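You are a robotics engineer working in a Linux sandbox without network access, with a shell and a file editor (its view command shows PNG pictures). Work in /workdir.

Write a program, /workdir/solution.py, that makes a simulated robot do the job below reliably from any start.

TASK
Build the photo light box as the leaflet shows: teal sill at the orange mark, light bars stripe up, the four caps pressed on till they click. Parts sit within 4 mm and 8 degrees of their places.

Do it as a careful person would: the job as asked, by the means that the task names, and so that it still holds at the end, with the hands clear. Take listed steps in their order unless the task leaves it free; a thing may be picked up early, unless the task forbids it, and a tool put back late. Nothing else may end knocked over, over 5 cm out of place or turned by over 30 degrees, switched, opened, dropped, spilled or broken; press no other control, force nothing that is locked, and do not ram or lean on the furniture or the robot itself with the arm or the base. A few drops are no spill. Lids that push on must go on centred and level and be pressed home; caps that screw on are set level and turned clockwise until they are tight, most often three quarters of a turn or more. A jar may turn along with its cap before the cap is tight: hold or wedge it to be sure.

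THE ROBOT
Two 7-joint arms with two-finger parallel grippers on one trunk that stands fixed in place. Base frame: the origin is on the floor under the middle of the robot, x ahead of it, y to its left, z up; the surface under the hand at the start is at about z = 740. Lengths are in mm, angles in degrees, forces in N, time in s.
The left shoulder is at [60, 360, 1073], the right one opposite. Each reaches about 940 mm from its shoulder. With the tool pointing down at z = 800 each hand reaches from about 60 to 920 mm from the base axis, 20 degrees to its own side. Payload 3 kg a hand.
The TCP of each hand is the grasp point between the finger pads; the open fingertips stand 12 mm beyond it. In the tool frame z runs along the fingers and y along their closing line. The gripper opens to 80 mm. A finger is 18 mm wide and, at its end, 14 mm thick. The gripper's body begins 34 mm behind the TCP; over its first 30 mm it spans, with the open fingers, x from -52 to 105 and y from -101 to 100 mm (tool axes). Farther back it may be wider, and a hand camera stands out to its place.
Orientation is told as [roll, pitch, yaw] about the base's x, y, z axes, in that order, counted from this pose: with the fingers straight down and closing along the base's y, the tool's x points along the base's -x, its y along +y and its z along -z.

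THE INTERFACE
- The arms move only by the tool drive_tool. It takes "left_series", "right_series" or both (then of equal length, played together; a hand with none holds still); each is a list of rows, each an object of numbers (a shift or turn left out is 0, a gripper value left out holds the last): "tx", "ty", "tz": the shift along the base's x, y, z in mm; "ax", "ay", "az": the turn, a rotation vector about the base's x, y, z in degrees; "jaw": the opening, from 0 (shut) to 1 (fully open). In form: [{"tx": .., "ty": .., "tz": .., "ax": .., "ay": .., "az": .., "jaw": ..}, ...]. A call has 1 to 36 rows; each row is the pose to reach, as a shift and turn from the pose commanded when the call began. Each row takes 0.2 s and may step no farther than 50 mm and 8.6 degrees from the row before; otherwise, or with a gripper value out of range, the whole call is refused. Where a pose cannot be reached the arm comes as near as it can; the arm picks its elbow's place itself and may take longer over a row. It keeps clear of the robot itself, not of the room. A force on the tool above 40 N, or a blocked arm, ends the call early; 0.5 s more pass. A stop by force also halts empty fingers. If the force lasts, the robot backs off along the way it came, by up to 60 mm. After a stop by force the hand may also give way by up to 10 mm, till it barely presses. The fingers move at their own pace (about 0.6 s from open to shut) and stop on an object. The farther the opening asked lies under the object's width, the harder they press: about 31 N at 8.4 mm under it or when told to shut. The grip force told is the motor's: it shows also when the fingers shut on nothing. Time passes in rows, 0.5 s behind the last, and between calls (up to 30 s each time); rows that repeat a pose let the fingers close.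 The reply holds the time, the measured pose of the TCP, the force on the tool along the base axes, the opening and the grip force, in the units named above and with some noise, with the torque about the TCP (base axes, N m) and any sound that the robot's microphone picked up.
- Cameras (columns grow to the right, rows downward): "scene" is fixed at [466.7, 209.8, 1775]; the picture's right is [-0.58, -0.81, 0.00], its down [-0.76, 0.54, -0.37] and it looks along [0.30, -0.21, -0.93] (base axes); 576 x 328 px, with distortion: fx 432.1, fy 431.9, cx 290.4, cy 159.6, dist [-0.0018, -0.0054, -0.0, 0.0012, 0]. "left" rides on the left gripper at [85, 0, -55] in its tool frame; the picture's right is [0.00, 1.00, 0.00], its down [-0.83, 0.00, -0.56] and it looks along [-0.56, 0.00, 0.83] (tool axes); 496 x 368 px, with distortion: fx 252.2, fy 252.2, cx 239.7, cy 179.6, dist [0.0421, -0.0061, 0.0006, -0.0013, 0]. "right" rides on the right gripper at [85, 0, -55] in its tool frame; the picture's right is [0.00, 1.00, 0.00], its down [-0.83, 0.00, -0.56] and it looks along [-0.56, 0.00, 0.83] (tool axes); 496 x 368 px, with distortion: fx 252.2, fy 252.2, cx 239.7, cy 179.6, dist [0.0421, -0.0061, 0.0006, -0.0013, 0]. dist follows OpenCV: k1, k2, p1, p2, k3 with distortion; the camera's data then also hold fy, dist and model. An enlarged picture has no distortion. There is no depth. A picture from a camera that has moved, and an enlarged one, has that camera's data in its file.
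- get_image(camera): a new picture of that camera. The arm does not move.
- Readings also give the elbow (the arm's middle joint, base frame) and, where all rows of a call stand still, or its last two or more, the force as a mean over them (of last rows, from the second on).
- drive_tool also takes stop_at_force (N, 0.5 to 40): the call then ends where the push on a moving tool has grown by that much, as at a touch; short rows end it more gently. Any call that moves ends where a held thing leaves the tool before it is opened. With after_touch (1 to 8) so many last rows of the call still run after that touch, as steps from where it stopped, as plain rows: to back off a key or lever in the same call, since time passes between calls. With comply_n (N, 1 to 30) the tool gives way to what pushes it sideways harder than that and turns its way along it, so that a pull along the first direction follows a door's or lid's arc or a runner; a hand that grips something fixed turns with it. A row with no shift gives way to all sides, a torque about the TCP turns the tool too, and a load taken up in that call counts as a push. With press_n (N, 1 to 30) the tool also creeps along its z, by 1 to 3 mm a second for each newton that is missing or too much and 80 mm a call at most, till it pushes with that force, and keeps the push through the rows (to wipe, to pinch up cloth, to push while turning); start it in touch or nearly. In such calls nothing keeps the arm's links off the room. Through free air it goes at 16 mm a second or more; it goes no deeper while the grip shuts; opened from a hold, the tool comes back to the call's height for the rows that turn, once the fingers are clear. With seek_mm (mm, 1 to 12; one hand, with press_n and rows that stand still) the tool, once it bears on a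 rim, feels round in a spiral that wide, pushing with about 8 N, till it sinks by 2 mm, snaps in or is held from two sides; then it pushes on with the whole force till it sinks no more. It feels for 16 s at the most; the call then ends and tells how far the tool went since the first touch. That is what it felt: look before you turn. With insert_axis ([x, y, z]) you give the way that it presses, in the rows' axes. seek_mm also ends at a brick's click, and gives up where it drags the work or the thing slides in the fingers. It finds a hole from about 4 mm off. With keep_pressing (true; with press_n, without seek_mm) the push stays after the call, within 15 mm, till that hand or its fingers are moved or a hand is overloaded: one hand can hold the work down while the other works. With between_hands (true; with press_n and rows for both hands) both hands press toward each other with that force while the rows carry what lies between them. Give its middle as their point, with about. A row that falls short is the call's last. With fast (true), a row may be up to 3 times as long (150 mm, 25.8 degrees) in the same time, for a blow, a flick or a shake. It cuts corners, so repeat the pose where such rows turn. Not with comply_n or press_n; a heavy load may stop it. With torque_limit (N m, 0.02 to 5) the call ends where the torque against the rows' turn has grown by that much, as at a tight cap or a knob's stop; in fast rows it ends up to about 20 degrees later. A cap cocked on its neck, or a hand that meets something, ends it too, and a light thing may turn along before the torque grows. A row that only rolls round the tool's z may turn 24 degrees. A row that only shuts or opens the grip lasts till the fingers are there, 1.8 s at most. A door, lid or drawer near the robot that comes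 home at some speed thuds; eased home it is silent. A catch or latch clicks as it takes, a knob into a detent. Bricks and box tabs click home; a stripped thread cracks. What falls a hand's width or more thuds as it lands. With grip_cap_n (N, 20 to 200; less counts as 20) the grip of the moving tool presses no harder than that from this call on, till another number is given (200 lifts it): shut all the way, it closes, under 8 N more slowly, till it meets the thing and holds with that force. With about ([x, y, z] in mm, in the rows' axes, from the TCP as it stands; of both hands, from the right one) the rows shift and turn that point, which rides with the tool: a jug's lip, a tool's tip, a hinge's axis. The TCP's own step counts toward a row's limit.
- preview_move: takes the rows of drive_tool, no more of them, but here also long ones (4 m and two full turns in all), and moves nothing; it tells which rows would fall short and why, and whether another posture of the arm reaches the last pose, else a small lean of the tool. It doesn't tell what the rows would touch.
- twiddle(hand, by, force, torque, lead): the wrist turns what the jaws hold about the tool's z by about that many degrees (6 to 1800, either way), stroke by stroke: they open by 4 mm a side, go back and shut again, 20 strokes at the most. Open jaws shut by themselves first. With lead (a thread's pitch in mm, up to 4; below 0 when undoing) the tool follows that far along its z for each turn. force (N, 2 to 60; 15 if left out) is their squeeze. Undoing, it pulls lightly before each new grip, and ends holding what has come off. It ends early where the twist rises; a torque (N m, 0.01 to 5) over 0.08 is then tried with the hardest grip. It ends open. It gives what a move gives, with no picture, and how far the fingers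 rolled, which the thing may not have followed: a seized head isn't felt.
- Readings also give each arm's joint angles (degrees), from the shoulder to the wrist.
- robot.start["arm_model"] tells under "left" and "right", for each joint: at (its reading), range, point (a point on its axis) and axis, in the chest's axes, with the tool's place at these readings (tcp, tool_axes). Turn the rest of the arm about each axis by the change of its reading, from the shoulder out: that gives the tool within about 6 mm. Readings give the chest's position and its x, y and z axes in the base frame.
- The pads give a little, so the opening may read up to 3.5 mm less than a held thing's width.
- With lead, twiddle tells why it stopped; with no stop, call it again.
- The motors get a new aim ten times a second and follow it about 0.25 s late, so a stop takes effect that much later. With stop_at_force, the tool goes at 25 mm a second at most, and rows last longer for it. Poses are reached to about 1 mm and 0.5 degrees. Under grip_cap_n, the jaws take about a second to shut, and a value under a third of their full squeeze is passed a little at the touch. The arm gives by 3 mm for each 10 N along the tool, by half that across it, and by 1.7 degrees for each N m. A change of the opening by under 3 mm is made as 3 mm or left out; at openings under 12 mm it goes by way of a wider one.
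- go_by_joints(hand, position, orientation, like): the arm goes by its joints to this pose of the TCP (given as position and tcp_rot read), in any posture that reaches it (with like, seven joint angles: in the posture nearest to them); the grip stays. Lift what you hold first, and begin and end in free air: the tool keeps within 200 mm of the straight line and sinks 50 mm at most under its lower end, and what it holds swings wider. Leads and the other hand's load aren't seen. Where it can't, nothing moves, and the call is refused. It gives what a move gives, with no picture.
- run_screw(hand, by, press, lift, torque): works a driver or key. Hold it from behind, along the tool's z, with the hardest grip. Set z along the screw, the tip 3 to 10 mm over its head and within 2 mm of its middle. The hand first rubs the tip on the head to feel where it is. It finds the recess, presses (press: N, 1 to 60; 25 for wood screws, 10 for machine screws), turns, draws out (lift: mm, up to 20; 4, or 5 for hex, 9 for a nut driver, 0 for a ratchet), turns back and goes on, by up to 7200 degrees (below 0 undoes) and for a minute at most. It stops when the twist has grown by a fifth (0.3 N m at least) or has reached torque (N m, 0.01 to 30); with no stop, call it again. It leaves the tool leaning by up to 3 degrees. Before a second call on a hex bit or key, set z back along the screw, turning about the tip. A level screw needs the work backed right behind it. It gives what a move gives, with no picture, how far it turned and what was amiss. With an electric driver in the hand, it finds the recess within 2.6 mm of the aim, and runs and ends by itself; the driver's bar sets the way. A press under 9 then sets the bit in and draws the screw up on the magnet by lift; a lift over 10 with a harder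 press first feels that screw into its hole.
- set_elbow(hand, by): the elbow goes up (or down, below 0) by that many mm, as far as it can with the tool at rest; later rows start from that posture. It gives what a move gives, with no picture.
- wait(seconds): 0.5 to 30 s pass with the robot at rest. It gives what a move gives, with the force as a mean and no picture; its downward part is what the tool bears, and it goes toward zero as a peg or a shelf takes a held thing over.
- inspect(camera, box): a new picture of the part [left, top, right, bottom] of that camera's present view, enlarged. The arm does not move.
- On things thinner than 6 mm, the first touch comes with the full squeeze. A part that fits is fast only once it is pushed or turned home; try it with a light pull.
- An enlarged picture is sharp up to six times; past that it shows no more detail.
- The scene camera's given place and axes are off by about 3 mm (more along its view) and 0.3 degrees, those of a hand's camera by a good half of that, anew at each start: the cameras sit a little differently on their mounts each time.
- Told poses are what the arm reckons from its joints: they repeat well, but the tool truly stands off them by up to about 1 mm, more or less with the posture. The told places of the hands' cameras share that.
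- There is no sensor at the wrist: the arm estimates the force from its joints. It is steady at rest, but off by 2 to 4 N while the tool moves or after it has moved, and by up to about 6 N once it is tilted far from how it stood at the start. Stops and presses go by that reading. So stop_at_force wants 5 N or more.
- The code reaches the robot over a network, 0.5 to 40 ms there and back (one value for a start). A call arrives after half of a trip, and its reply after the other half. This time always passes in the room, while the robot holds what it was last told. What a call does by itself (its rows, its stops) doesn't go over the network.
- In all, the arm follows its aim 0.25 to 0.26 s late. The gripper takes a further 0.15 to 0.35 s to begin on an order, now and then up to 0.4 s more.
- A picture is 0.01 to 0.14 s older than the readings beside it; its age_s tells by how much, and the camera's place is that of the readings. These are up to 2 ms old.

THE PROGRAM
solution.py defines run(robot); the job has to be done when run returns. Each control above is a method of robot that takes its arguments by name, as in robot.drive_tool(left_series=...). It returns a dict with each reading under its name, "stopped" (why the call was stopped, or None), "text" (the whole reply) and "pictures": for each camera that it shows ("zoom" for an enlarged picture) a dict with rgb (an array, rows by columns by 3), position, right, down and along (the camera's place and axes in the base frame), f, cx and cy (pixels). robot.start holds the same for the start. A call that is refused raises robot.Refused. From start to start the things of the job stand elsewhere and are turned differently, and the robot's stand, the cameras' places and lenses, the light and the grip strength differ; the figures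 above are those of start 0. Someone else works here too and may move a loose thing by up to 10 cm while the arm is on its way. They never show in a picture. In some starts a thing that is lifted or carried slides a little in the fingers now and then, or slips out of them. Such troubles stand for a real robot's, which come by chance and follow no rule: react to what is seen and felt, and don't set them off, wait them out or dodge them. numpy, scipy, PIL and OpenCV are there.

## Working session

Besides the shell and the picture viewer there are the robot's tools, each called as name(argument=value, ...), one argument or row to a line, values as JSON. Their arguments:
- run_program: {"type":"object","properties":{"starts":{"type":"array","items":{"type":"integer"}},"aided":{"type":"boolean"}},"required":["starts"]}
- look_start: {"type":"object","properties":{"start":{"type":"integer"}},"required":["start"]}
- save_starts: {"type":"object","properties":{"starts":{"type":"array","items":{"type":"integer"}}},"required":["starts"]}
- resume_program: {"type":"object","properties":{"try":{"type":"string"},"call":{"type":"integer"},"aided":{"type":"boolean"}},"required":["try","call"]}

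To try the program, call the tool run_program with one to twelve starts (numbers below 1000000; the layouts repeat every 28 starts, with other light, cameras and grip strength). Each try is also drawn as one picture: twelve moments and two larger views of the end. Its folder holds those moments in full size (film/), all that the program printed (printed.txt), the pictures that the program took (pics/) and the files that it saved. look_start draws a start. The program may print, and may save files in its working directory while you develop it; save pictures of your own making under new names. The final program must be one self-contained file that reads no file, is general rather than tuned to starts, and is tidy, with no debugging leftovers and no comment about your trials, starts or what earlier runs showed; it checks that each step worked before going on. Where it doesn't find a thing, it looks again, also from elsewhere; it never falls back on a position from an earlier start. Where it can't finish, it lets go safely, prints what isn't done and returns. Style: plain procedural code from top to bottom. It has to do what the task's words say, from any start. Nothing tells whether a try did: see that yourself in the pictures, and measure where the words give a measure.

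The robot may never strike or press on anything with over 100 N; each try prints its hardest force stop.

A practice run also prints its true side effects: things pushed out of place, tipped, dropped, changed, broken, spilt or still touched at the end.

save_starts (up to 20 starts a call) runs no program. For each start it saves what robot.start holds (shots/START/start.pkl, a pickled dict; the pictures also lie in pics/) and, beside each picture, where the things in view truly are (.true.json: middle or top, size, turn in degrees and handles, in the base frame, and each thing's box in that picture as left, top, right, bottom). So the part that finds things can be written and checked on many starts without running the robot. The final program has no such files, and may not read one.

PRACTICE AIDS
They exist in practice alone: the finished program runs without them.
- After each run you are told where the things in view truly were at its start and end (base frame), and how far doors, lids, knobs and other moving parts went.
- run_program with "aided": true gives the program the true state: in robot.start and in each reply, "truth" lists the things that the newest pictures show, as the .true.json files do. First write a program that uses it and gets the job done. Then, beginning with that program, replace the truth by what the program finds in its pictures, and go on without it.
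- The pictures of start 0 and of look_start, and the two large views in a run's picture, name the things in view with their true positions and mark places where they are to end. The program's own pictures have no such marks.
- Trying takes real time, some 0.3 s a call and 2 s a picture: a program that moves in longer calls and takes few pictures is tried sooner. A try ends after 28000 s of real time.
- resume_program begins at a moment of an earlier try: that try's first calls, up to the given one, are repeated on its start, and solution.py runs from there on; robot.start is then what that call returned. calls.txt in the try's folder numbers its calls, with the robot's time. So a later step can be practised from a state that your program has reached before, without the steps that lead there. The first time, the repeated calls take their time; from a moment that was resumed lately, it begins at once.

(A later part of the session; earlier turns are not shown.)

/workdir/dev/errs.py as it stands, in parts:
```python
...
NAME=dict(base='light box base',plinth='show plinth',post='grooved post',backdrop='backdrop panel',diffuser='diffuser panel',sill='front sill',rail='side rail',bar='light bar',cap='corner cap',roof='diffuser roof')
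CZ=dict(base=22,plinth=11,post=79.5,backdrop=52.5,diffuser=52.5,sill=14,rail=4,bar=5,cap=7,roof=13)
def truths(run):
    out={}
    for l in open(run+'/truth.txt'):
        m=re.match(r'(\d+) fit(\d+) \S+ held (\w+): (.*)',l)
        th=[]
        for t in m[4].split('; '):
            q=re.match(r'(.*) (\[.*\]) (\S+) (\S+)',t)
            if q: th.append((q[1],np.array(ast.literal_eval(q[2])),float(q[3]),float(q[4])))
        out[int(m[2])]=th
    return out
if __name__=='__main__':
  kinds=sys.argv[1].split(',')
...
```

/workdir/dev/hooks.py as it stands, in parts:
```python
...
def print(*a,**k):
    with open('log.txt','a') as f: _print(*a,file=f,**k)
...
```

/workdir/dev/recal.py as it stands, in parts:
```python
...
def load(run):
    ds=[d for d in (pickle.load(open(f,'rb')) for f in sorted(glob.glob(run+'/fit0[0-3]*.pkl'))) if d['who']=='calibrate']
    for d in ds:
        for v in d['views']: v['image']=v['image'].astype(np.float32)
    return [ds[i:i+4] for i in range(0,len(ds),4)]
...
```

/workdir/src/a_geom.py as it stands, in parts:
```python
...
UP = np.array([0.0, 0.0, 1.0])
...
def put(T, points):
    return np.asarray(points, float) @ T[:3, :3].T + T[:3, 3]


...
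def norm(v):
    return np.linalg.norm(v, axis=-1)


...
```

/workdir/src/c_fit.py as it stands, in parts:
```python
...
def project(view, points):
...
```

run_program(
  starts=[0,1,2,3,4,6,8,9,10,12],
  aided=true,
)

```text
start 0: the program ran to its end; ended at 409 s after 261 calls; force stops 0; side effects: none; picture: runs/016_start0/film.png
truly, at the start (base frame, mm): light box base middle [710.0, -37.0, 762.0], turned -98.0 degrees; show plinth middle [743.0, 143.0, 759.0], turned 163.0 degrees; grooved post middle [872.0, 124.0, 827.0], turned -92.0 degrees; grooved post middle [855.0, -198.0, 827.0], turned -90.0 degrees; grooved post middle [802.0, 126.0, 827.0], turned -92.0 degrees; grooved post middle [785.0, -198.0, 827.0], turned -90.0 degrees; backdrop panel middle [880.0, 291.0, 800.0], turned -92.0 degrees; diffuser panel middle [825.0, 293.0, 800.0], turned -92.0 degrees; diffuser panel middle [770.0, 295.0, 800.0], turned -92.0 degrees; front sill middle [718.0, 296.0, 762.0], turned -92.0 degrees; side rail middle [669.0, 277.0, 760.0], turned -92.0 degrees; light bar middle [647.0, -310.0, 761.0], turned -90.0 degrees; side rail middle [617.0, 279.0, 760.0], turned -92.0 degrees; light bar middle [595.0, -310.0, 761.0], turned -90.0 degrees; diffuser roof middle [812.0, -355.0, 761.0], turned -90.0 degrees; corner cap middle [772.0, -233.0, 755.0], turned -12.0 degrees
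truly, at the end (base frame, mm): light box base middle [668.0, -18.0, 762.0], turned -97.0 degrees; show plinth middle [743.0, 143.0, 759.0], turned 163.0 degrees; grooved post middle [872.0, 124.0, 827.0], turned -92.0 degrees; grooved post middle [744.0, -90.0, 851.0], turned -55.0 degrees; grooved post middle [752.0, 46.0, 825.0], turned -97.0 degrees; grooved post middle [785.0, -198.0, 827.0], turned -90.0 degrees; backdrop panel middle [580.0, 293.0, 757.0], turned -92.0 degrees; diffuser panel middle [825.0, 293.0, 800.0], turned -92.0 degrees; diffuser panel middle [716.0, 230.0, 778.0], turned -72.0 degrees; front sill middle [719.0, 297.0, 762.0], turned -92.0 degrees; side rail middle [673.0, 277.0, 760.0], turned -92.0 degrees; light bar middle [647.0, -310.0, 761.0], turned -90.0 degrees; side rail middle [617.0, 279.0, 760.0], turned -92.0 degrees; light bar middle [594.0, -127.0, 772.0], turned -95.0 degrees; diffuser roof middle [813.0, -356.0, 761.0], turned -90.0 degrees; corner cap middle [772.0, -233.0, 755.0], turned -12.0 degrees
END

start 1: the program ran to its end; ended at 393 s after 248 calls; force stops 0; side effects: none; picture: runs/016_start1/film.png
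truly, at the start (base frame, mm): light box base middle [746.0, -94.0, 762.0], turned -93.0 degrees; show plinth middle [694.0, 134.0, 759.0], turned 72.0 degrees; grooved post middle [831.0, 92.0, 827.0], turned -96.0 degrees; grooved post middle [832.0, -254.0, 827.0], turned -91.0 degrees; grooved post middle [762.0, 99.0, 827.0], turned -96.0 degrees; grooved post middle [762.0, -252.0, 827.0], turned -91.0 degrees; backdrop panel middle [852.0, 257.0, 800.0], turned -96.0 degrees; diffuser panel middle [797.0, 263.0, 800.0], turned -96.0 degrees; diffuser panel middle [742.0, 269.0, 800.0], turned -96.0 degrees; front sill middle [691.0, 275.0, 762.0], turned -96.0 degrees; side rail middle [641.0, 259.0, 760.0], turned -96.0 degrees; light bar middle [621.0, -361.0, 761.0], turned -91.0 degrees; side rail middle [589.0, 265.0, 760.0], turned -96.0 degrees; light bar middle [569.0, -360.0, 761.0], turned -91.0 degrees; diffuser roof middle [785.0, -410.0, 761.0], turned -91.0 degrees; corner cap middle [724.0, -300.0, 755.0], turned -151.0 degrees
truly, at the end (base frame, mm): light box base middle [634.0, -35.0, 762.0], turned -94.0 degrees; show plinth middle [635.0, -35.0, 783.0], turned 37.0 degrees; grooved post middle [831.0, 92.0, 827.0], turned -96.0 degrees; grooved post middle [786.0, -204.0, 819.0], turned -91.0 degrees; grooved post middle [762.0, 99.0, 827.0], turned -96.0 degrees; grooved post middle [761.0, -253.0, 827.0], turned -92.0 degrees; backdrop panel middle [893.0, 252.0, 755.0], turned -96.0 degrees; diffuser panel middle [794.0, 264.0, 800.0], turned -96.0 degrees; diffuser panel middle [742.0, 269.0, 800.0], turned -96.0 degrees; front sill middle [691.0, 275.0, 762.0], turned -96.0 degrees; side rail middle [641.0, 259.0, 760.0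], turned -96.0 degrees; light bar middle [621.0, -361.0, 761.0], turned -91.0 degrees; side rail middle [619.0, 124.0, 752.0], turned -39.0 degrees; light bar middle [569.0, -359.0, 761.0], turned -91.0 degrees; diffuser roof middle [785.0, -409.0, 761.0], turned -91.0 degrees; corner cap middle [724.0, -300.0, 755.0], turned -151.0 degrees
END

start 2: the program ran to its end; ended at 467 s after 306 calls; force stops 0; side effects: lightbox back on the floor; lightbox side0 on the floor; lightbox side1 on the floor; picture: runs/016_start2/film.png
truly, at the start (base frame, mm): light box base middle [696.0, -91.0, 762.0], turned -92.0 degrees; show plinth middle [724.0, 110.0, 759.0], turned -58.0 degrees; grooved post middle [871.0, 81.0, 827.0], turned -85.0 degrees; grooved post middle [849.0, -256.0, 827.0], turned -86.0 degrees; grooved post middle [802.0, 75.0, 827.0], turned -85.0 degrees; grooved post middle [779.0, -261.0, 827.0], turned -86.0 degrees; backdrop panel middle [859.0, 248.0, 800.0], turned -85.0 degrees; diffuser panel middle [804.0, 243.0, 800.0], turned -85.0 degrees; diffuser panel middle [749.0, 238.0, 800.0], turned -85.0 degrees; front sill middle [697.0, 234.0, 762.0], turned -85.0 degrees; side rail middle [651.0, 208.0, 760.0], turned -85.0 degrees; light bar middle [649.0, -381.0, 761.0], turned -86.0 degrees; side rail middle [600.0, 204.0, 760.0], turned -85.0 degrees; light bar middle [597.0, -385.0, 761.0], turned -86.0 degrees; diffuser roof middle [816.0, -416.0, 761.0], turned -86.0 degrees; corner cap middle [816.0, -268.0, 755.0], turned 20.0 degrees
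truly, at the end (base frame, mm): light box base middle [645.0, -86.0, 762.0], turned -93.0 degrees; show plinth middle [657.0, -59.0, 789.0], turned -73.0 degrees; grooved post middle [871.0, 81.0, 827.0], turned -85.0 degrees; grooved post middle [849.0, -256.0, 827.0], turned -86.0 degrees; grooved post middle [802.0, 75.0, 827.0], turned -85.0 degrees; grooved post middle [780.0, -261.0, 827.0], turned -86.0 degrees; backdrop panel middle [-557.0, 461.0, 1.0], turned 9.0 degrees; diffuser panel middle [449.0, 221.0, 1.0], turned -71.0 degrees; diffuser panel middle [414.0, 243.0, 4.0], turned -83.0 degrees; front sill middle [689.0, 195.0, 759.0], turned -86.0 degrees; side rail middle [651.0, 208.0, 760.0], turned -85.0 degrees; light bar middle [649.0, -381.0, 761.0], turned -86.0 degrees; side rail middle [599.0, 202.0, 760.0], turned -85.0 degrees; light bar middle [597.0, -383.0, 761.0], turned -87.0 degrees; diffuser roof middle [816.0, -416.0, 761.0], turned -86.0 degrees; corner cap middle [816.0, -268.0, 755.0], turned 20.0 degrees
END

start 3: the program ran to its end; ended at 448 s after 284 calls; force stops 0; side effects: none; picture: runs/016_start3/film.png
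truly, at the start (base frame, mm): light box base middle [700.0, -91.0, 762.0], turned -99.0 degrees; show plinth middle [722.0, 94.0, 759.0], turned -90.0 degrees; grooved post middle [872.0, 82.0, 827.0], turned -90.0 degrees; grooved post middle [832.0, -259.0, 827.0], turned -84.0 degrees; grooved post middle [802.0, 82.0, 827.0], turned -90.0 degrees; grooved post middle [762.0, -267.0, 827.0], turned -84.0 degrees; backdrop panel middle [873.0, 249.0, 800.0], turned -90.0 degrees; diffuser panel middle [818.0, 249.0, 800.0], turned -90.0 degrees; diffuser panel middle [763.0, 249.0, 800.0], turned -90.0 degrees; front sill middle [711.0, 249.0, 762.0], turned -90.0 degrees; side rail middle [663.0, 228.0, 760.0], turned -90.0 degrees; light bar middle [637.0, -393.0, 761.0], turned -84.0 degrees; side rail middle [611.0, 228.0, 760.0], turned -90.0 degrees; light bar middle [585.0, -399.0, 761.0], turned -84.0 degrees; diffuser roof middle [806.0, -420.0, 761.0], turned -84.0 degrees; corner cap middle [753.0, -303.0, 755.0], turned 2.0 degrees
truly, at the end (base frame, mm): light box base middle [637.0, -66.0, 762.0], turned -101.0 degrees; show plinth middle [637.0, -66.0, 783.0], turned -103.0 degrees; grooved post middle [872.0, 82.0, 827.0], turned -90.0 degrees; grooved post middle [659.0, -178.0, 819.0], turned -96.0 degrees; grooved post middle [756.0, -19.0, 819.0], turned -92.0 degrees; grooved post middle [655.0, -252.0, 757.0], turned -86.0 degrees; backdrop panel middle [577.0, 259.0, 757.0], turned -90.0 degrees; diffuser panel middle [818.0, 249.0, 800.0], turned -90.0 degrees; diffuser panel middle [689.0, 184.0, 776.0], turned -70.0 degrees; side rail middle [663.0, 228.0, 760.0], turned -90.0 degrees; light bar middle [637.0, -393.0, 761.0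], turned -84.0 degrees; side rail middle [611.0, 228.0, 760.0], turned -90.0 degrees; light bar middle [585.0, -399.0, 761.0], turned -84.0 degrees; diffuser roof middle [805.0, -420.0, 761.0], turned -84.0 degrees; corner cap middle [753.0, -303.0, 755.0], turned 2.0 degrees; corner cap middle [638.0, -272.0, 755.0], turned -76.0 degrees
END

start 4: the program ran to its end; ended at 449 s after 288 calls; force stops 0; side effects: none; picture: runs/016_start4/film.png
truly, at the start (base frame, mm): light box base middle [709.0, -96.0, 762.0], turned -89.0 degrees; show plinth middle [569.0, 108.0, 757.0], turned -92.0 degrees; grooved post middle [856.0, 73.0, 827.0], turned -94.0 degrees; grooved post middle [855.0, -248.0, 827.0], turned -90.0 degrees; grooved post middle [786.0, 77.0, 827.0], turned -94.0 degrees; grooved post middle [785.0, -248.0, 827.0], turned -90.0 degrees; backdrop panel middle [869.0, 239.0, 800.0], turned -94.0 degrees; diffuser panel middle [815.0, 243.0, 800.0], turned -94.0 degrees; diffuser panel middle [760.0, 247.0, 800.0], turned -94.0 degrees; front sill middle [708.0, 250.0, 762.0], turned -94.0 degrees; side rail middle [658.0, 232.0, 760.0], turned -94.0 degrees; light bar middle [647.0, -360.0, 761.0], turned -90.0 degrees; side rail middle [606.0, 236.0, 760.0], turned -94.0 degrees; light bar middle [595.0, -360.0, 761.0], turned -90.0 degrees; diffuser roof middle [812.0, -405.0, 761.0], turned -90.0 degrees; corner cap middle [753.0, -284.0, 755.0], turned -142.0 degrees
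truly, at the end (base frame, mm): light box base middle [653.0, -59.0, 762.0], turned -91.0 degrees; show plinth middle [654.0, -60.0, 783.0], turned -96.0 degrees; grooved post middle [856.0, 73.0, 827.0], turned -94.0 degrees; grooved post middle [759.0, -46.0, 819.0], turned -91.0 degrees; grooved post middle [675.0, 72.0, 757.0], turned -106.0 degrees; grooved post middle [784.0, -249.0, 827.0], turned -90.0 degrees; backdrop panel middle [841.0, 242.0, 800.0], turned -94.0 degrees; diffuser panel middle [812.0, 243.0, 800.0], turned -94.0 degrees; diffuser panel middle [759.0, 247.0, 800.0], turned -94.0 degrees; front sill middle [708.0, 250.0, 762.0], turned -94.0 degrees; side rail middle [658.0, 232.0, 760.0], turned -94.0 degrees; light bar middle [647.0, -360.0, 761.0], turned -90.0 degrees; side rail middle [609.0, 216.0, 760.0], turned -86.0 degrees; light bar middle [613.0, -316.0, 765.0], turned -66.0 degrees; diffuser roof middle [811.0, -404.0, 761.0], turned -90.0 degrees; corner cap middle [753.0, -284.0, 755.0], turned -142.0 degrees
END

start 6: the program ran to its end; ended at 443 s after 286 calls; force stops 0; side effects: none; picture: runs/016_start6/film.png
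truly, at the start (base frame, mm): light box base middle [745.0, -36.0, 762.0], turned 82.0 degrees; show plinth middle [746.0, 156.0, 759.0], turned -93.0 degrees; grooved post middle [895.0, 136.0, 827.0], turned -93.0 degrees; grooved post middle [905.0, -198.0, 827.0], turned -90.0 degrees; grooved post middle [825.0, 140.0, 827.0], turned -93.0 degrees; grooved post middle [835.0, -198.0, 827.0], turned -90.0 degrees; backdrop panel middle [906.0, 303.0, 800.0], turned -93.0 degrees; diffuser panel middle [852.0, 306.0, 800.0], turned -93.0 degrees; diffuser panel middle [797.0, 309.0, 800.0], turned -93.0 degrees; front sill middle [745.0, 312.0, 762.0], turned -93.0 degrees; side rail middle [695.0, 294.0, 760.0], turned -93.0 degrees; light bar middle [697.0, -310.0, 761.0], turned -90.0 degrees; side rail middle [643.0, 296.0, 760.0], turned -93.0 degrees; light bar middle [645.0, -310.0, 761.0], turned -90.0 degrees; diffuser roof middle [862.0, -355.0, 761.0], turned -90.0 degrees; corner cap middle [792.0, -197.0, 755.0], turned 179.0 degrees
truly, at the end (base frame, mm): light box base middle [699.0, 3.0, 762.0], turned 81.0 degrees; show plinth middle [698.0, 2.0, 788.0], turned -125.0 degrees; grooved post middle [895.0, 136.0, 827.0], turned -93.0 degrees; grooved post middle [761.0, -83.0, 825.0], turned -99.0 degrees; grooved post middle [860.0, 91.0, 768.0], turned -9.0 degrees; grooved post middle [793.0, -143.0, 819.0], turned -75.0 degrees; backdrop panel middle [910.0, 302.0, 763.0], turned -93.0 degrees; diffuser panel middle [849.0, 306.0, 800.0], turned -93.0 degrees; diffuser panel middle [796.0, 309.0, 800.0], turned -93.0 degrees; front sill middle [745.0, 312.0, 762.0], turned -93.0 degrees; side rail middle [696.0, 294.0, 760.0], turned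 -93.0 degrees; light bar middle [696.0, -310.0, 761.0], turned -94.0 degrees; side rail middle [672.0, 62.0, 776.0], turned -40.0 degrees; light bar middle [653.0, -235.0, 759.0], turned -89.0 degrees; diffuser roof middle [849.0, -327.0, 761.0], turned -90.0 degrees; corner cap middle [792.0, -197.0, 755.0], turned 179.0 degrees
END

start 8: the program ran to its end; ended at 452 s after 288 calls; force stops 0; side effects: lightbox back on the floor; lightbox side1 on the floor; lightbox rail1 was dropped, not set down; lightbox side0 was dropped, not set down; lightbox side1 was dropped, not set down; lightbox light0 was dropped, not set down; picture: runs/016_start8/film.png
truly, at the start (base frame, mm): light box base middle [757.0, -50.0, 762.0], turned -85.0 degrees; show plinth middle [676.0, 154.0, 759.0], turned 60.0 degrees; grooved post middle [889.0, 131.0, 827.0], turned -96.0 degrees; grooved post middle [886.0, -199.0, 827.0], turned -87.0 degrees; grooved post middle [819.0, 138.0, 827.0], turned -96.0 degrees; grooved post middle [816.0, -202.0, 827.0], turned -87.0 degrees; backdrop panel middle [908.0, 297.0, 800.0], turned -96.0 degrees; diffuser panel middle [853.0, 303.0, 800.0], turned -96.0 degrees; diffuser panel middle [798.0, 308.0, 800.0], turned -96.0 degrees; front sill middle [746.0, 314.0, 762.0], turned -96.0 degrees; side rail middle [696.0, 298.0, 760.0], turned -96.0 degrees; light bar middle [683.0, -320.0, 761.0], turned -87.0 degrees; side rail middle [645.0, 303.0, 760.0], turned -96.0 degrees; light bar middle [631.0, -323.0, 761.0], turned -87.0 degrees; diffuser roof middle [850.0, -358.0, 761.0], turned -87.0 degrees; corner cap middle [752.0, -240.0, 755.0], turned 60.0 degrees
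truly, at the end (base frame, mm): light box base middle [690.0, -5.0, 762.0], turned -89.0 degrees; show plinth middle [676.0, 153.0, 759.0], turned 60.0 degrees; grooved post middle [889.0, 131.0, 827.0], turned -96.0 degrees; grooved post middle [886.0, -199.0, 827.0], turned -87.0 degrees; grooved post middle [639.0, 78.0, 851.0], turned -90.0 degrees; grooved post middle [816.0, -202.0, 827.0], turned -87.0 degrees; backdrop panel middle [259.0, 401.0, 1.0], turned -141.0 degrees; diffuser panel middle [798.0, 286.0, 765.0], turned -109.0 degrees; diffuser panel middle [469.0, 314.0, 1.0], turned -96.0 degrees; front sill middle [747.0, 314.0, 762.0], turned -96.0 degrees; side rail middle [697.0, 298.0, 760.0], turned -96.0 degrees; light bar middle [709.0, -226.0, 753.0], turned -88.0 degrees; side rail middle [644.0, 304.0, 760.0], turned -95.0 degrees; light bar middle [631.0, -323.0, 761.0], turned -87.0 degrees; diffuser roof middle [850.0, -358.0, 761.0], turned -88.0 degrees; corner cap middle [752.0, -240.0, 755.0], turned 60.0 degrees
END

start 9: the program ran to its end; ended at 504 s after 321 calls; force stops 0; side effects: lightbox back on the floor; lightbox side0 on the floor; lightbox side1 on the floor; picture: runs/016_start9/film.png
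truly, at the start (base frame, mm): light box base middle [758.0, -90.0, 762.0], turned 88.0 degrees; show plinth middle [591.0, 69.0, 757.0], turned 59.0 degrees; grooved post middle [879.0, 72.0, 827.0], turned -88.0 degrees; grooved post middle [846.0, -251.0, 827.0], turned -91.0 degrees; grooved post middle [809.0, 70.0, 827.0], turned -88.0 degrees; grooved post middle [776.0, -249.0, 827.0], turned -91.0 degrees; backdrop panel middle [875.0, 239.0, 800.0], turned -88.0 degrees; diffuser panel middle [820.0, 237.0, 800.0], turned -88.0 degrees; diffuser panel middle [765.0, 235.0, 800.0], turned -88.0 degrees; front sill middle [713.0, 233.0, 762.0], turned -88.0 degrees; side rail middle [666.0, 210.0, 760.0], turned -88.0 degrees; light bar middle [635.0, -358.0, 761.0], turned -91.0 degrees; side rail middle [614.0, 208.0, 760.0], turned -88.0 degrees; light bar middle [583.0, -356.0, 761.0], turned -91.0 degrees; diffuser roof middle [794.0, -486.0, 757.0], turned -85.0 degrees; corner cap middle [708.0, -292.0, 755.0], turned -91.0 degrees
truly, at the end (base frame, mm): light box base middle [644.0, -81.0, 762.0], turned 90.0 degrees; show plinth middle [587.0, 69.0, 757.0], turned 59.0 degrees; grooved post middle [879.0, 72.0, 827.0], turned -88.0 degrees; grooved post middle [695.0, -117.0, 851.0], turned -91.0 degrees; grooved post middle [730.0, -224.0, 770.0], turned 90.0 degrees; grooved post middle [653.0, -102.0, 851.0], turned -91.0 degrees; backdrop panel middle [299.0, 180.0, 4.0], turned -72.0 degrees; diffuser panel middle [398.0, 217.0, 1.0], turned -115.0 degrees; diffuser panel middle [437.0, 233.0, 4.0], turned -87.0 degrees; front sill middle [712.0, 233.0, 762.0], turned -88.0 degrees; side rail middle [666.0, 210.0, 760.0], turned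 -88.0 degrees; light bar middle [635.0, -358.0, 761.0], turned -91.0 degrees; side rail middle [618.0, 159.0, 760.0], turned -76.0 degrees; light bar middle [583.0, -357.0, 761.0], turned -91.0 degrees; diffuser roof middle [796.0, -488.0, 757.0], turned -85.0 degrees; corner cap middle [710.0, -292.0, 755.0], turned -91.0 degrees
END

start 10: the program ran to its end; ended at 90 s after 71 calls; force stops 0; side effects: none; picture: runs/016_start10/film.png
truly, at the start (base frame, mm): light box base middle [690.0, 20.0, 762.0], turned -94.0 degrees; show plinth middle [563.0, 236.0, 758.0], turned 74.0 degrees; grooved post middle [844.0, 194.0, 827.0], turned -96.0 degrees; grooved post middle [838.0, -159.0, 827.0], turned -87.0 degrees; grooved post middle [774.0, 201.0, 827.0], turned -96.0 degrees; grooved post middle [768.0, -163.0, 827.0], turned -87.0 degrees; backdrop panel middle [863.0, 360.0, 800.0], turned -96.0 degrees; diffuser panel middle [809.0, 365.0, 800.0], turned -96.0 degrees; diffuser panel middle [754.0, 371.0, 800.0], turned -96.0 degrees; front sill middle [702.0, 377.0, 762.0], turned -96.0 degrees; side rail middle [652.0, 361.0, 760.0], turned -96.0 degrees; light bar middle [636.0, -282.0, 761.0], turned -87.0 degrees; side rail middle [601.0, 366.0, 760.0], turned -96.0 degrees; light bar middle [584.0, -285.0, 761.0], turned -87.0 degrees; diffuser roof middle [803.0, -318.0, 761.0], turned -87.0 degrees; corner cap middle [703.0, -210.0, 755.0], turned -22.0 degrees
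truly, at the end (base frame, mm): light box base middle [746.0, 12.0, 762.0], turned -94.0 degrees; grooved post middle [844.0, 194.0, 827.0], turned -96.0 degrees; grooved post middle [838.0, -159.0, 827.0], turned -87.0 degrees; grooved post middle [774.0, 201.0, 827.0], turned -96.0 degrees; grooved post middle [768.0, -163.0, 827.0], turned -87.0 degrees; backdrop panel middle [863.0, 360.0, 800.0], turned -96.0 degrees; diffuser panel middle [809.0, 365.0, 800.0], turned -96.0 degrees; diffuser panel middle [754.0, 371.0, 800.0], turned -96.0 degrees; front sill middle [702.0, 377.0, 762.0], turned -96.0 degrees; side rail middle [652.0, 361.0, 760.0], turned -96.0 degrees; light bar middle [636.0, -282.0, 761.0], turned -87.0 degrees; side rail middle [601.0, 366.0, 760.0], turned -96.0 degrees; light bar middle [584.0, -285.0, 761.0], turned -87.0 degrees; diffuser roof middle [803.0, -318.0, 761.0], turned -87.0 degrees; corner cap middle [703.0, -210.0, 755.0], turned -22.0 degrees; corner cap middle [689.0, -244.0, 755.0], turned -87.0 degrees
CRASH Trouble('the base is not where it was')

start 12: the program ran to its end; ended at 459 s after 290 calls; force stops 0; side effects: lightbox back on the floor; picture: runs/016_start12/film.png
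truly, at the start (base frame, mm): light box base middle [749.0, 10.0, 762.0], turned -87.0 degrees; show plinth middle [650.0, 228.0, 759.0], turned 52.0 degrees; grooved post middle [840.0, 195.0, 827.0], turned -99.0 degrees; grooved post middle [842.0, -159.0, 827.0], turned -86.0 degrees; grooved post middle [771.0, 206.0, 827.0], turned -99.0 degrees; grooved post middle [772.0, -164.0, 827.0], turned -86.0 degrees; backdrop panel middle [868.0, 360.0, 800.0], turned -99.0 degrees; diffuser panel middle [813.0, 368.0, 800.0], turned -99.0 degrees; diffuser panel middle [759.0, 377.0, 800.0], turned -99.0 degrees; front sill middle [707.0, 385.0, 762.0], turned -99.0 degrees; side rail middle [657.0, 371.0, 760.0], turned -99.0 degrees; light bar middle [641.0, -284.0, 761.0], turned -86.0 degrees; side rail middle [605.0, 379.0, 760.0], turned -99.0 degrees; light bar middle [589.0, -288.0, 761.0], turned -86.0 degrees; diffuser roof middle [809.0, -319.0, 761.0], turned -86.0 degrees; corner cap middle [792.0, -200.0, 755.0], turned 19.0 degrees
truly, at the end (base frame, mm): light box base middle [653.0, 1.0, 762.0], turned -83.0 degrees; show plinth middle [647.0, 123.0, 767.0], turned 8.0 degrees; grooved post middle [823.0, 155.0, 819.0], turned -96.0 degrees; grooved post middle [808.0, -50.0, 749.0], turned 180.0 degrees; grooved post middle [771.0, 206.0, 827.0], turned -99.0 degrees; grooved post middle [646.0, -109.0, 819.0], turned -84.0 degrees; backdrop panel middle [200.0, 304.0, 1.0], turned -28.0 degrees; diffuser panel middle [813.0, 368.0, 800.0], turned -99.0 degrees; diffuser panel middle [756.0, 377.0, 800.0], turned -99.0 degrees; front sill middle [707.0, 385.0, 762.0], turned -99.0 degrees; side rail middle [657.0, 371.0, 760.0], turned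 -99.0 degrees; light bar middle [641.0, -284.0, 761.0], turned -86.0 degrees; side rail middle [605.0, 379.0, 760.0], turned -99.0 degrees; light bar middle [589.0, -288.0, 761.0], turned -86.0 degrees; diffuser roof middle [794.0, -288.0, 765.0], turned -85.0 degrees; corner cap middle [792.0, -200.0, 755.0], turned 19.0 degrees
END
```

```bash
cd /workdir && cat > dev/drops.py <<'EOF'
import sys,glob,pickle
exec(open('/workdir/dev/errs.py').read().split('def truths')[0])
def truth_of(d):
    k=d['kind']; c=[]
    for t in d['truth']:
        if t['name']==NAME[k] and all(norm(np.subtract(t['centre'],o['centre']))>3 for o in c): c.append(t)
    others=[put(p.at,CZ[k]*UP) for p in d['S']['parts'] if p.kind==k]
    c=[t for t in c if all(norm(t['centre']-o)>9 for o in others)]
    return sorted(c,key=lambda t:norm((t['centre']-put(d['lost'],CZ[k]*UP))[:2]))
if __name__=='__main__':
  rows=[]
  for f in sorted(glob.glob(f'/workdir/runs/{sys.argv[1]}_*/drop_*.pkl')):
    d=pickle.load(open(f,'rb')); k=d['kind']; c=truth_of(d); l=put(d['lost'],CZ[k]*UP); o=put(d['origin'],CZ[k]*UP)
    rows.append((k,f"{f.split('/')[-2][4:]:8} {f.split('_')[-2]:2} row{d['row']:2} lost-origin {(l-o).round().astype(int)} "+(f"rest-origin {(c[0]['centre']-o).round().astype(int)} tilt {c[0]['tilt']} z {c[0]['foot_top_z']}" if c else 'NOT SEEN')))
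  for k,r in sorted(rows): print(f'{k:8}',r)
EOF
python3 dev/drops.py 016; grep -v "fit" runs/016_start8/log.txt | cut -c1-170; grep -v "fit" runs/016_start0/log.txt | cut -c1-170 | head -12
```

```text
backdrop start1   0  row 5 lost-origin [  1   0 196] rest-origin [ 41  -6 -46] tilt 74 z [739.0, 770.0]
backdrop start4   0  row 2 lost-origin [ -8   2 140] rest-origin [-27   2   0] tilt 39 z [759.0, 842.0]
backdrop start6   0  row 3 lost-origin [  9  -1 164] rest-origin [  4  -2 -37] tilt 90 z [762.0, 765.0]
bar      start0   4  row 8 lost-origin [ -1 234 142] rest-origin [ -1 183  11] tilt 13 z [748.0, 796.0]
bar      start1   3  row 3 lost-origin [  0   0 159] rest-origin [1 0 0] tilt 0 z [756.0, 766.0]
bar      start12  4  row 1 lost-origin [  0   0 116] rest-origin [0 0 0] tilt 0 z [756.0, 766.0]
bar      start2   6  row 3 lost-origin [ -1  -1 159] rest-origin [ 0  1 -1] tilt 0 z [756.0, 766.0]
bar      start3   4  row 1 lost-origin [  0  -1 115] rest-origin [ 0 -1  0] tilt 0 z [756.0, 766.0]
bar      start4   3  row 5 lost-origin [29 66 62] rest-origin [19 44  4] tilt 14 z [747.0, 783.0]
bar      start6   3  row11 lost-origin [ 48 113 174] rest-origin [ 8 75 -2] tilt 175 z [746.0, 772.0]
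bar      start8   5  row12 lost-origin [ 37 145 175] rest-origin [25 94 -8] tilt 0 z [748.0, 758.0]
bar      start9   6  row 1 lost-origin [  0  -1 115] rest-origin [ 1 -1  0] tilt 0 z [756.0, 766.0]
cap      start0   2  row 3 lost-origin [  0   0 166] NOT SEEN
cap      start0   3  row 3 lost-origin [  0  -1 165] NOT SEEN
cap      start12  2  row12 lost-origin [-110  280  176] NOT SEEN
cap      start12  3  row 4 lost-origin [  0   0 183] NOT SEEN
cap      start2   4  row 9 lost-origin [  1  70 182] NOT SEEN
cap      start2   5  row12 lost-origin [  0 153 182] NOT SEEN
cap      start3   2  row 4 lost-origin [-69 114 106] NOT SEEN
cap      start3   3  row 8 lost-origin [  3  51 182] NOT SEEN
cap      start4   1  row 5 lost-origin [-64 140 120] NOT SEEN
cap      start4   2  row 5 lost-origin [-64 153 107] NOT SEEN
cap      start6   1  row 7 lost-origin [-80 200 112] NOT SEEN
cap      start6   2  row11 lost-origin [ 10 119 181] NOT SEEN
cap      start8   3  row 7 lost-origin [-98 165 154] NOT SEEN
cap      start8   4  row12 lost-origin [ 17 164 182] NOT SEEN
cap      start9   4  row12 lost-origin [ 15 159 182] NOT SEEN
cap      start9   5  row 2 lost-origin [  0   0 146] rest-origin [ 2 -1  0] tilt 0 z [748.0, 762.0]
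diffuser start0   1  row 2 lost-origin [-25 -84  59] rest-origin [-63 -58 -25] tilt 101 z [759.0, 792.0]
diffuser start12  1  row 5 lost-origin [ -7 -15 166] rest-origin [-3  1  0] tilt 7 z [748.0, 852.0]
diffuser start3   1  row 3 lost-origin [-46 -98  85] rest-origin [-60 -55 -25] tilt 102 z [762.0, 790.0]
diffuser start8   2  row10 lost-origin [-35 -51 195] rest-origin [-55 -17 -35] tilt 78 z [749.0, 782.0]
plinth   start1   6  row10 lost-origin [ -61 -169   61] rest-origin [ -59 -169   24] tilt 0 z [772.0, 794.0]
plinth   start12  7  row 8 lost-origin [   2 -169   92] rest-origin [  -3 -105    9] tilt 90 z [729.0, 805.0]
plinth   start2   9  row11 lost-origin [ -79 -196   92] rest-origin [ -67 -170   30] tilt 14 z [769.0, 809.0]
plinth   start3   7  row12 lost-origin [ -84 -158   60] rest-origin [ -84 -159   24] tilt 0 z [772.0, 794.0]
plinth   start4   6  row12 lost-origin [  84 -169   64] rest-origin [  85 -169   27] tilt 0 z [772.0, 794.0]
plinth   start6   6  row11 lost-origin [ -47 -154   62] rest-origin [ -48 -155   30] tilt 11 z [772.0, 804.0]
plinth   start8   8  row 1 lost-origin [  1 -17  60] rest-origin [ 0 -1  0] tilt 0 z [748.0, 770.0]
plinth   start9   9  row 0 lost-origin [-3  0 30] rest-origin [-3 -1  0] tilt 13 z [738.0, 775.0]
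post     start0   10 row10 lost-origin [-147  152   78] rest-origin [-110  108   23] tilt 0 z [772.0, 931.0]
post     start0   8  row 6 lost-origin [-50 -82  49] rest-origin [-49 -81  -3] tilt 0 z [746.0, 905.0]
post     start0   9  row 2 lost-origin [-8 14 79] rest-origin [ 2  0 -1] tilt 0 z [748.0, 907.0]
post     start1   7  row 1 lost-origin [-14  33  49] rest-origin [ 1 -1 -1] tilt 0 z [748.0, 907.0]
post     start1   8  row 0 lost-origin [ 0  0 30] rest-origin [ 1  0 -1] tilt 0 z [748.0, 907.0]
post     start1   9  row 6 lost-origin [-63  69  79] rest-origin [-45  50  -9] tilt 0 z [740.0, 899.0]
post     start12  10 row 4 lost-origin [-37 -92  50] rest-origin [-16 -40  -8] tilt 0 z [740.0, 899.0]
post     start12  8  row 7 lost-origin [-169   75   48] rest-origin [-126   55   -9] tilt 0 z [740.0, 899.0]
post     start12  9  row 2 lost-origin [-43  39  49] rest-origin [-34 110 -79] tilt 90 z [740.0, 758.0]
post     start2   10 row 0 lost-origin [ 0  0 30] rest-origin [ 1 -1 -2] tilt 0 z [748.0, 907.0]
post     start3   10 row 6 lost-origin [ -64 -142   49] rest-origin [ -46 -101   -9] tilt 0 z [740.0, 899.0]
post     start3   8  row 2 lost-origin [-44  29  48] rest-origin [-107   14  -71] tilt 90 z [748.0, 766.0]
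post     start3   9  row 9 lost-origin [-215  102   49] rest-origin [-173   81   -9] tilt 0 z [740.0, 899.0]
post     start4   7  row 1 lost-origin [ 0  0 79] rest-origin [ 0 -1 -1] tilt 0 z [748.0, 907.0]
post     start4   8  row10 lost-origin [-110  232   49] rest-origin [-95 203  -9] tilt 0 z [740.0, 899.0]
post     start4   9  row 8 lost-origin [-56 -65  49] rest-origin [ -26 -124   -8] tilt 0 z [740.0, 899.0]
post     start6   7  row 5 lost-origin [-40 -76  49] rest-origin [ 36 -50 -60] tilt 103 z [741.0, 796.0]
post     start6   8  row 7 lost-origin [-70  97  79] rest-origin [-42  56  -9] tilt 0 z [740.0, 899.0]
post     start6   9  row12 lost-origin [-144  116   48] rest-origin [-144  116   -3] tilt 0 z [746.0, 905.0]
post     start8   11 row 9 lost-origin [-205  -69   48] rest-origin [-180  -61   23] tilt 0 z [772.0, 931.0]
post     start8   9  row 0 lost-origin [-1  0 30] rest-origin [-1  0  0] tilt 0 z [748.0, 907.0]
post     start9   10 row11 lost-origin [-156  185   79] rest-origin [-122  147   24] tilt 0 z [772.0, 931.0]
post     start9   11 row12 lost-origin [-189  168   79] rest-origin [-191  148   24] tilt 0 z [772.0, 931.0]
post     start9   12 row10 lost-origin [ -91 -226   49] rest-origin [-114 -187   24] tilt 0 z [772.0, 931.0]
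rail     start1   4  row 8 lost-origin [  36 -165  135] rest-origin [  30 -142   -8] tilt 0 z [748.0, 756.0]
rail     start12  5  row 7 lost-origin [  4 -33 175] rest-origin [0 0 1] tilt 0 z [756.0, 764.0]
rail     start2   7  row 3 lost-origin [  0  -1 159] rest-origin [ 0 -2  0] tilt 0 z [756.0, 764.0]
rail     start4   4  row 8 lost-origin [  6 -33 175] rest-origin [  3 -21   0] tilt 0 z [756.0, 764.0]
rail     start6   4  row10 lost-origin [  34 -283  141] rest-origin [  30 -235   16] tilt 0 z [772.0, 780.0]
rail     start8   6  row 6 lost-origin [  2 -17 175] rest-origin [0 1 0] tilt 0 z [756.0, 764.0]
rail     start9   7  row 2 lost-origin [  9 -87  64] rest-origin [  6 -50   0] tilt 5 z [748.0, 772.0]
roof     start0   6  row 3 lost-origin [  0   0 168] rest-origin [ 2 -1  0] tilt 0 z [748.0, 774.0]
roof     start1   5  row 7 lost-origin [ -7  15 202] rest-origin [1 1 0] tilt 0 z [748.0, 774.0]
roof     start12  6  row 9 lost-origin [-23  47 203] rest-origin [-14  31   4] tilt 4 z [747.0, 783.0]
roof     start2   8  row 6 lost-origin [ -1   0 203] rest-origin [-1  0  0] tilt 0 z [748.0, 774.0]
roof     start3   6  row 0 lost-origin [-1  0 30] rest-origin [0 0 0] tilt 0 z [748.0, 774.0]
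roof     start4   5  row 7 lost-origin [ -7  15 203] rest-origin [0 2 0] tilt 0 z [748.0, 774.0]
roof     start6   5  row 9 lost-origin [-21  45 203] rest-origin [-12  29   0] tilt 0 z [748.0, 774.0]
roof     start8   7  row 0 lost-origin [-1  0 30] rest-origin [0 0 0] tilt 0 z [748.0, 774.0]
roof     start9   8  row 7 lost-origin [ -6  13 207] rest-origin [ 3 -3  0] tilt 4 z [738.0, 776.0]
sill     start2   3  row 8 lost-origin [-28 -70 165] rest-origin [ -8 -39  -4] tilt 39 z [747.0, 771.0]
sill     start9   3  row 0 lost-origin [ 0  0 30] rest-origin [ 0 -1  0] tilt 3 z [748.0, 776.0]
  TEXT 81 heard: thud, thud
  TEXT 93 heard: thud, thud
  TEXT 104 heard: thud
DROP 2 diffuser 10 [-32.66 -51.66 195.56]
  TEXT 125 heard: thud
DROP 3 cap 7 [-97.62 164.78 153.57]
  TEXT 144 heard: thud
DROP 4 cap 12 [ 16.75 164.15 181.58]
  TEXT 165 heard: thud
DROP 5 bar 12 [ 36.93 145.44 175.29]
  TEXT 186 heard: thud
DROP 6 rail 6 [  1.9  -16.52 175.41]
DROP 7 roof 0 [-0.92 -0.42 29.69]
DROP 8 plinth 1 [  0.87 -16.75  59.97]
DROP 9 post 0 [-1.32  0.12 30.07]
TROUBLE post the post is not between the fingers
DROP 11 post 9 [-205.55  -69.25   48.27]
DROP 1 diffuser 2 [-25.33 -84.09  58.86]
  TEXT 112 heard: thud
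DROP 2 cap 3 [ -0.05   0.16 165.59]
  TEXT 133 heard: thud
DROP 3 cap 3 [  0.06  -0.52 165.47]
  TEXT 152 heard: thud
DROP 4 bar 8 [ -1.27 234.17 142.17]
  STOP 168 stopped in row 4 (left hand): the force on the tool changed by as much as was asked
TROUBLE rail the fingers met something on the way to the rail
  TEXT 182 heard: thud
DROP 6 roof 3 [ -0.15   0.46 168.06]
  STOP 198 stopped in row 6 (left hand): the force on the tool changed by as much as was asked
```

```bash
cd /workdir && cat > dev/dropview.py <<'EOF'
import sys,glob,pickle
exec(open('/workdir/dev/errs.py').read().split('def truths')[0])
run,kinds,view,size,cols=sys.argv[1],sys.argv[2].split(','),int(sys.argv[3]),int(sys.argv[4]),int(sys.argv[5])
ims=[]
for f in sorted(glob.glob(f'/workdir/runs/{run}_*/drop_*.pkl')):
    d=pickle.load(open(f,'rb'))
    if d['kind'] not in kinds: continue
    v=d['views'][view]; p=project(v,np.r_[d['lost'][:2,3],760][None])[0]
    im=cv2.getRectSubPix(v['image'],(size,size),tuple(map(float,p))); im=cv2.resize(im,(300,300),interpolation=cv2.INTER_CUBIC)
    cv2.putText(im,f.split('/')[-2][9:]+'/'+f.split('_')[-2],(3,14),0,0.5,(255,0,255),1); ims.append(im)
while len(ims)%cols: ims.append(0*ims[0])
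cv2.imwrite('/workdir/m.png',np.vstack([np.hstack(ims[i:i+cols]) for i in range(0,len(ims),cols)])[...,::-1])
EOF
python3 dev/dropview.py 016 cap 0 170 4; cp m.png m0.png; python3 dev/dropview.py 016 backdrop,diffuser,sill 0 260 3; cp m.png m1.png; grep -h "PLAN sill" runs/014_*/log.txt
```

```text
PLAN sill left 13.3 20 [-30.   0.  23.] 0 25
PLAN sill left 13.4 10 [-30.   0.  23.] 0 30
PLAN sill left 13.3 20 [-30.   0.  23.] 0 25
PLAN sill left 13.3 20 [-30.   0.  23.] 0 25
PLAN sill left 13.3 20 [-30.   0.  23.] 0 25
PLAN sill left 13.3 10 [-30.   0.  23.] 0 30
PLAN sill left 13.2 20 [-30.   0.  23.] 0 25
```

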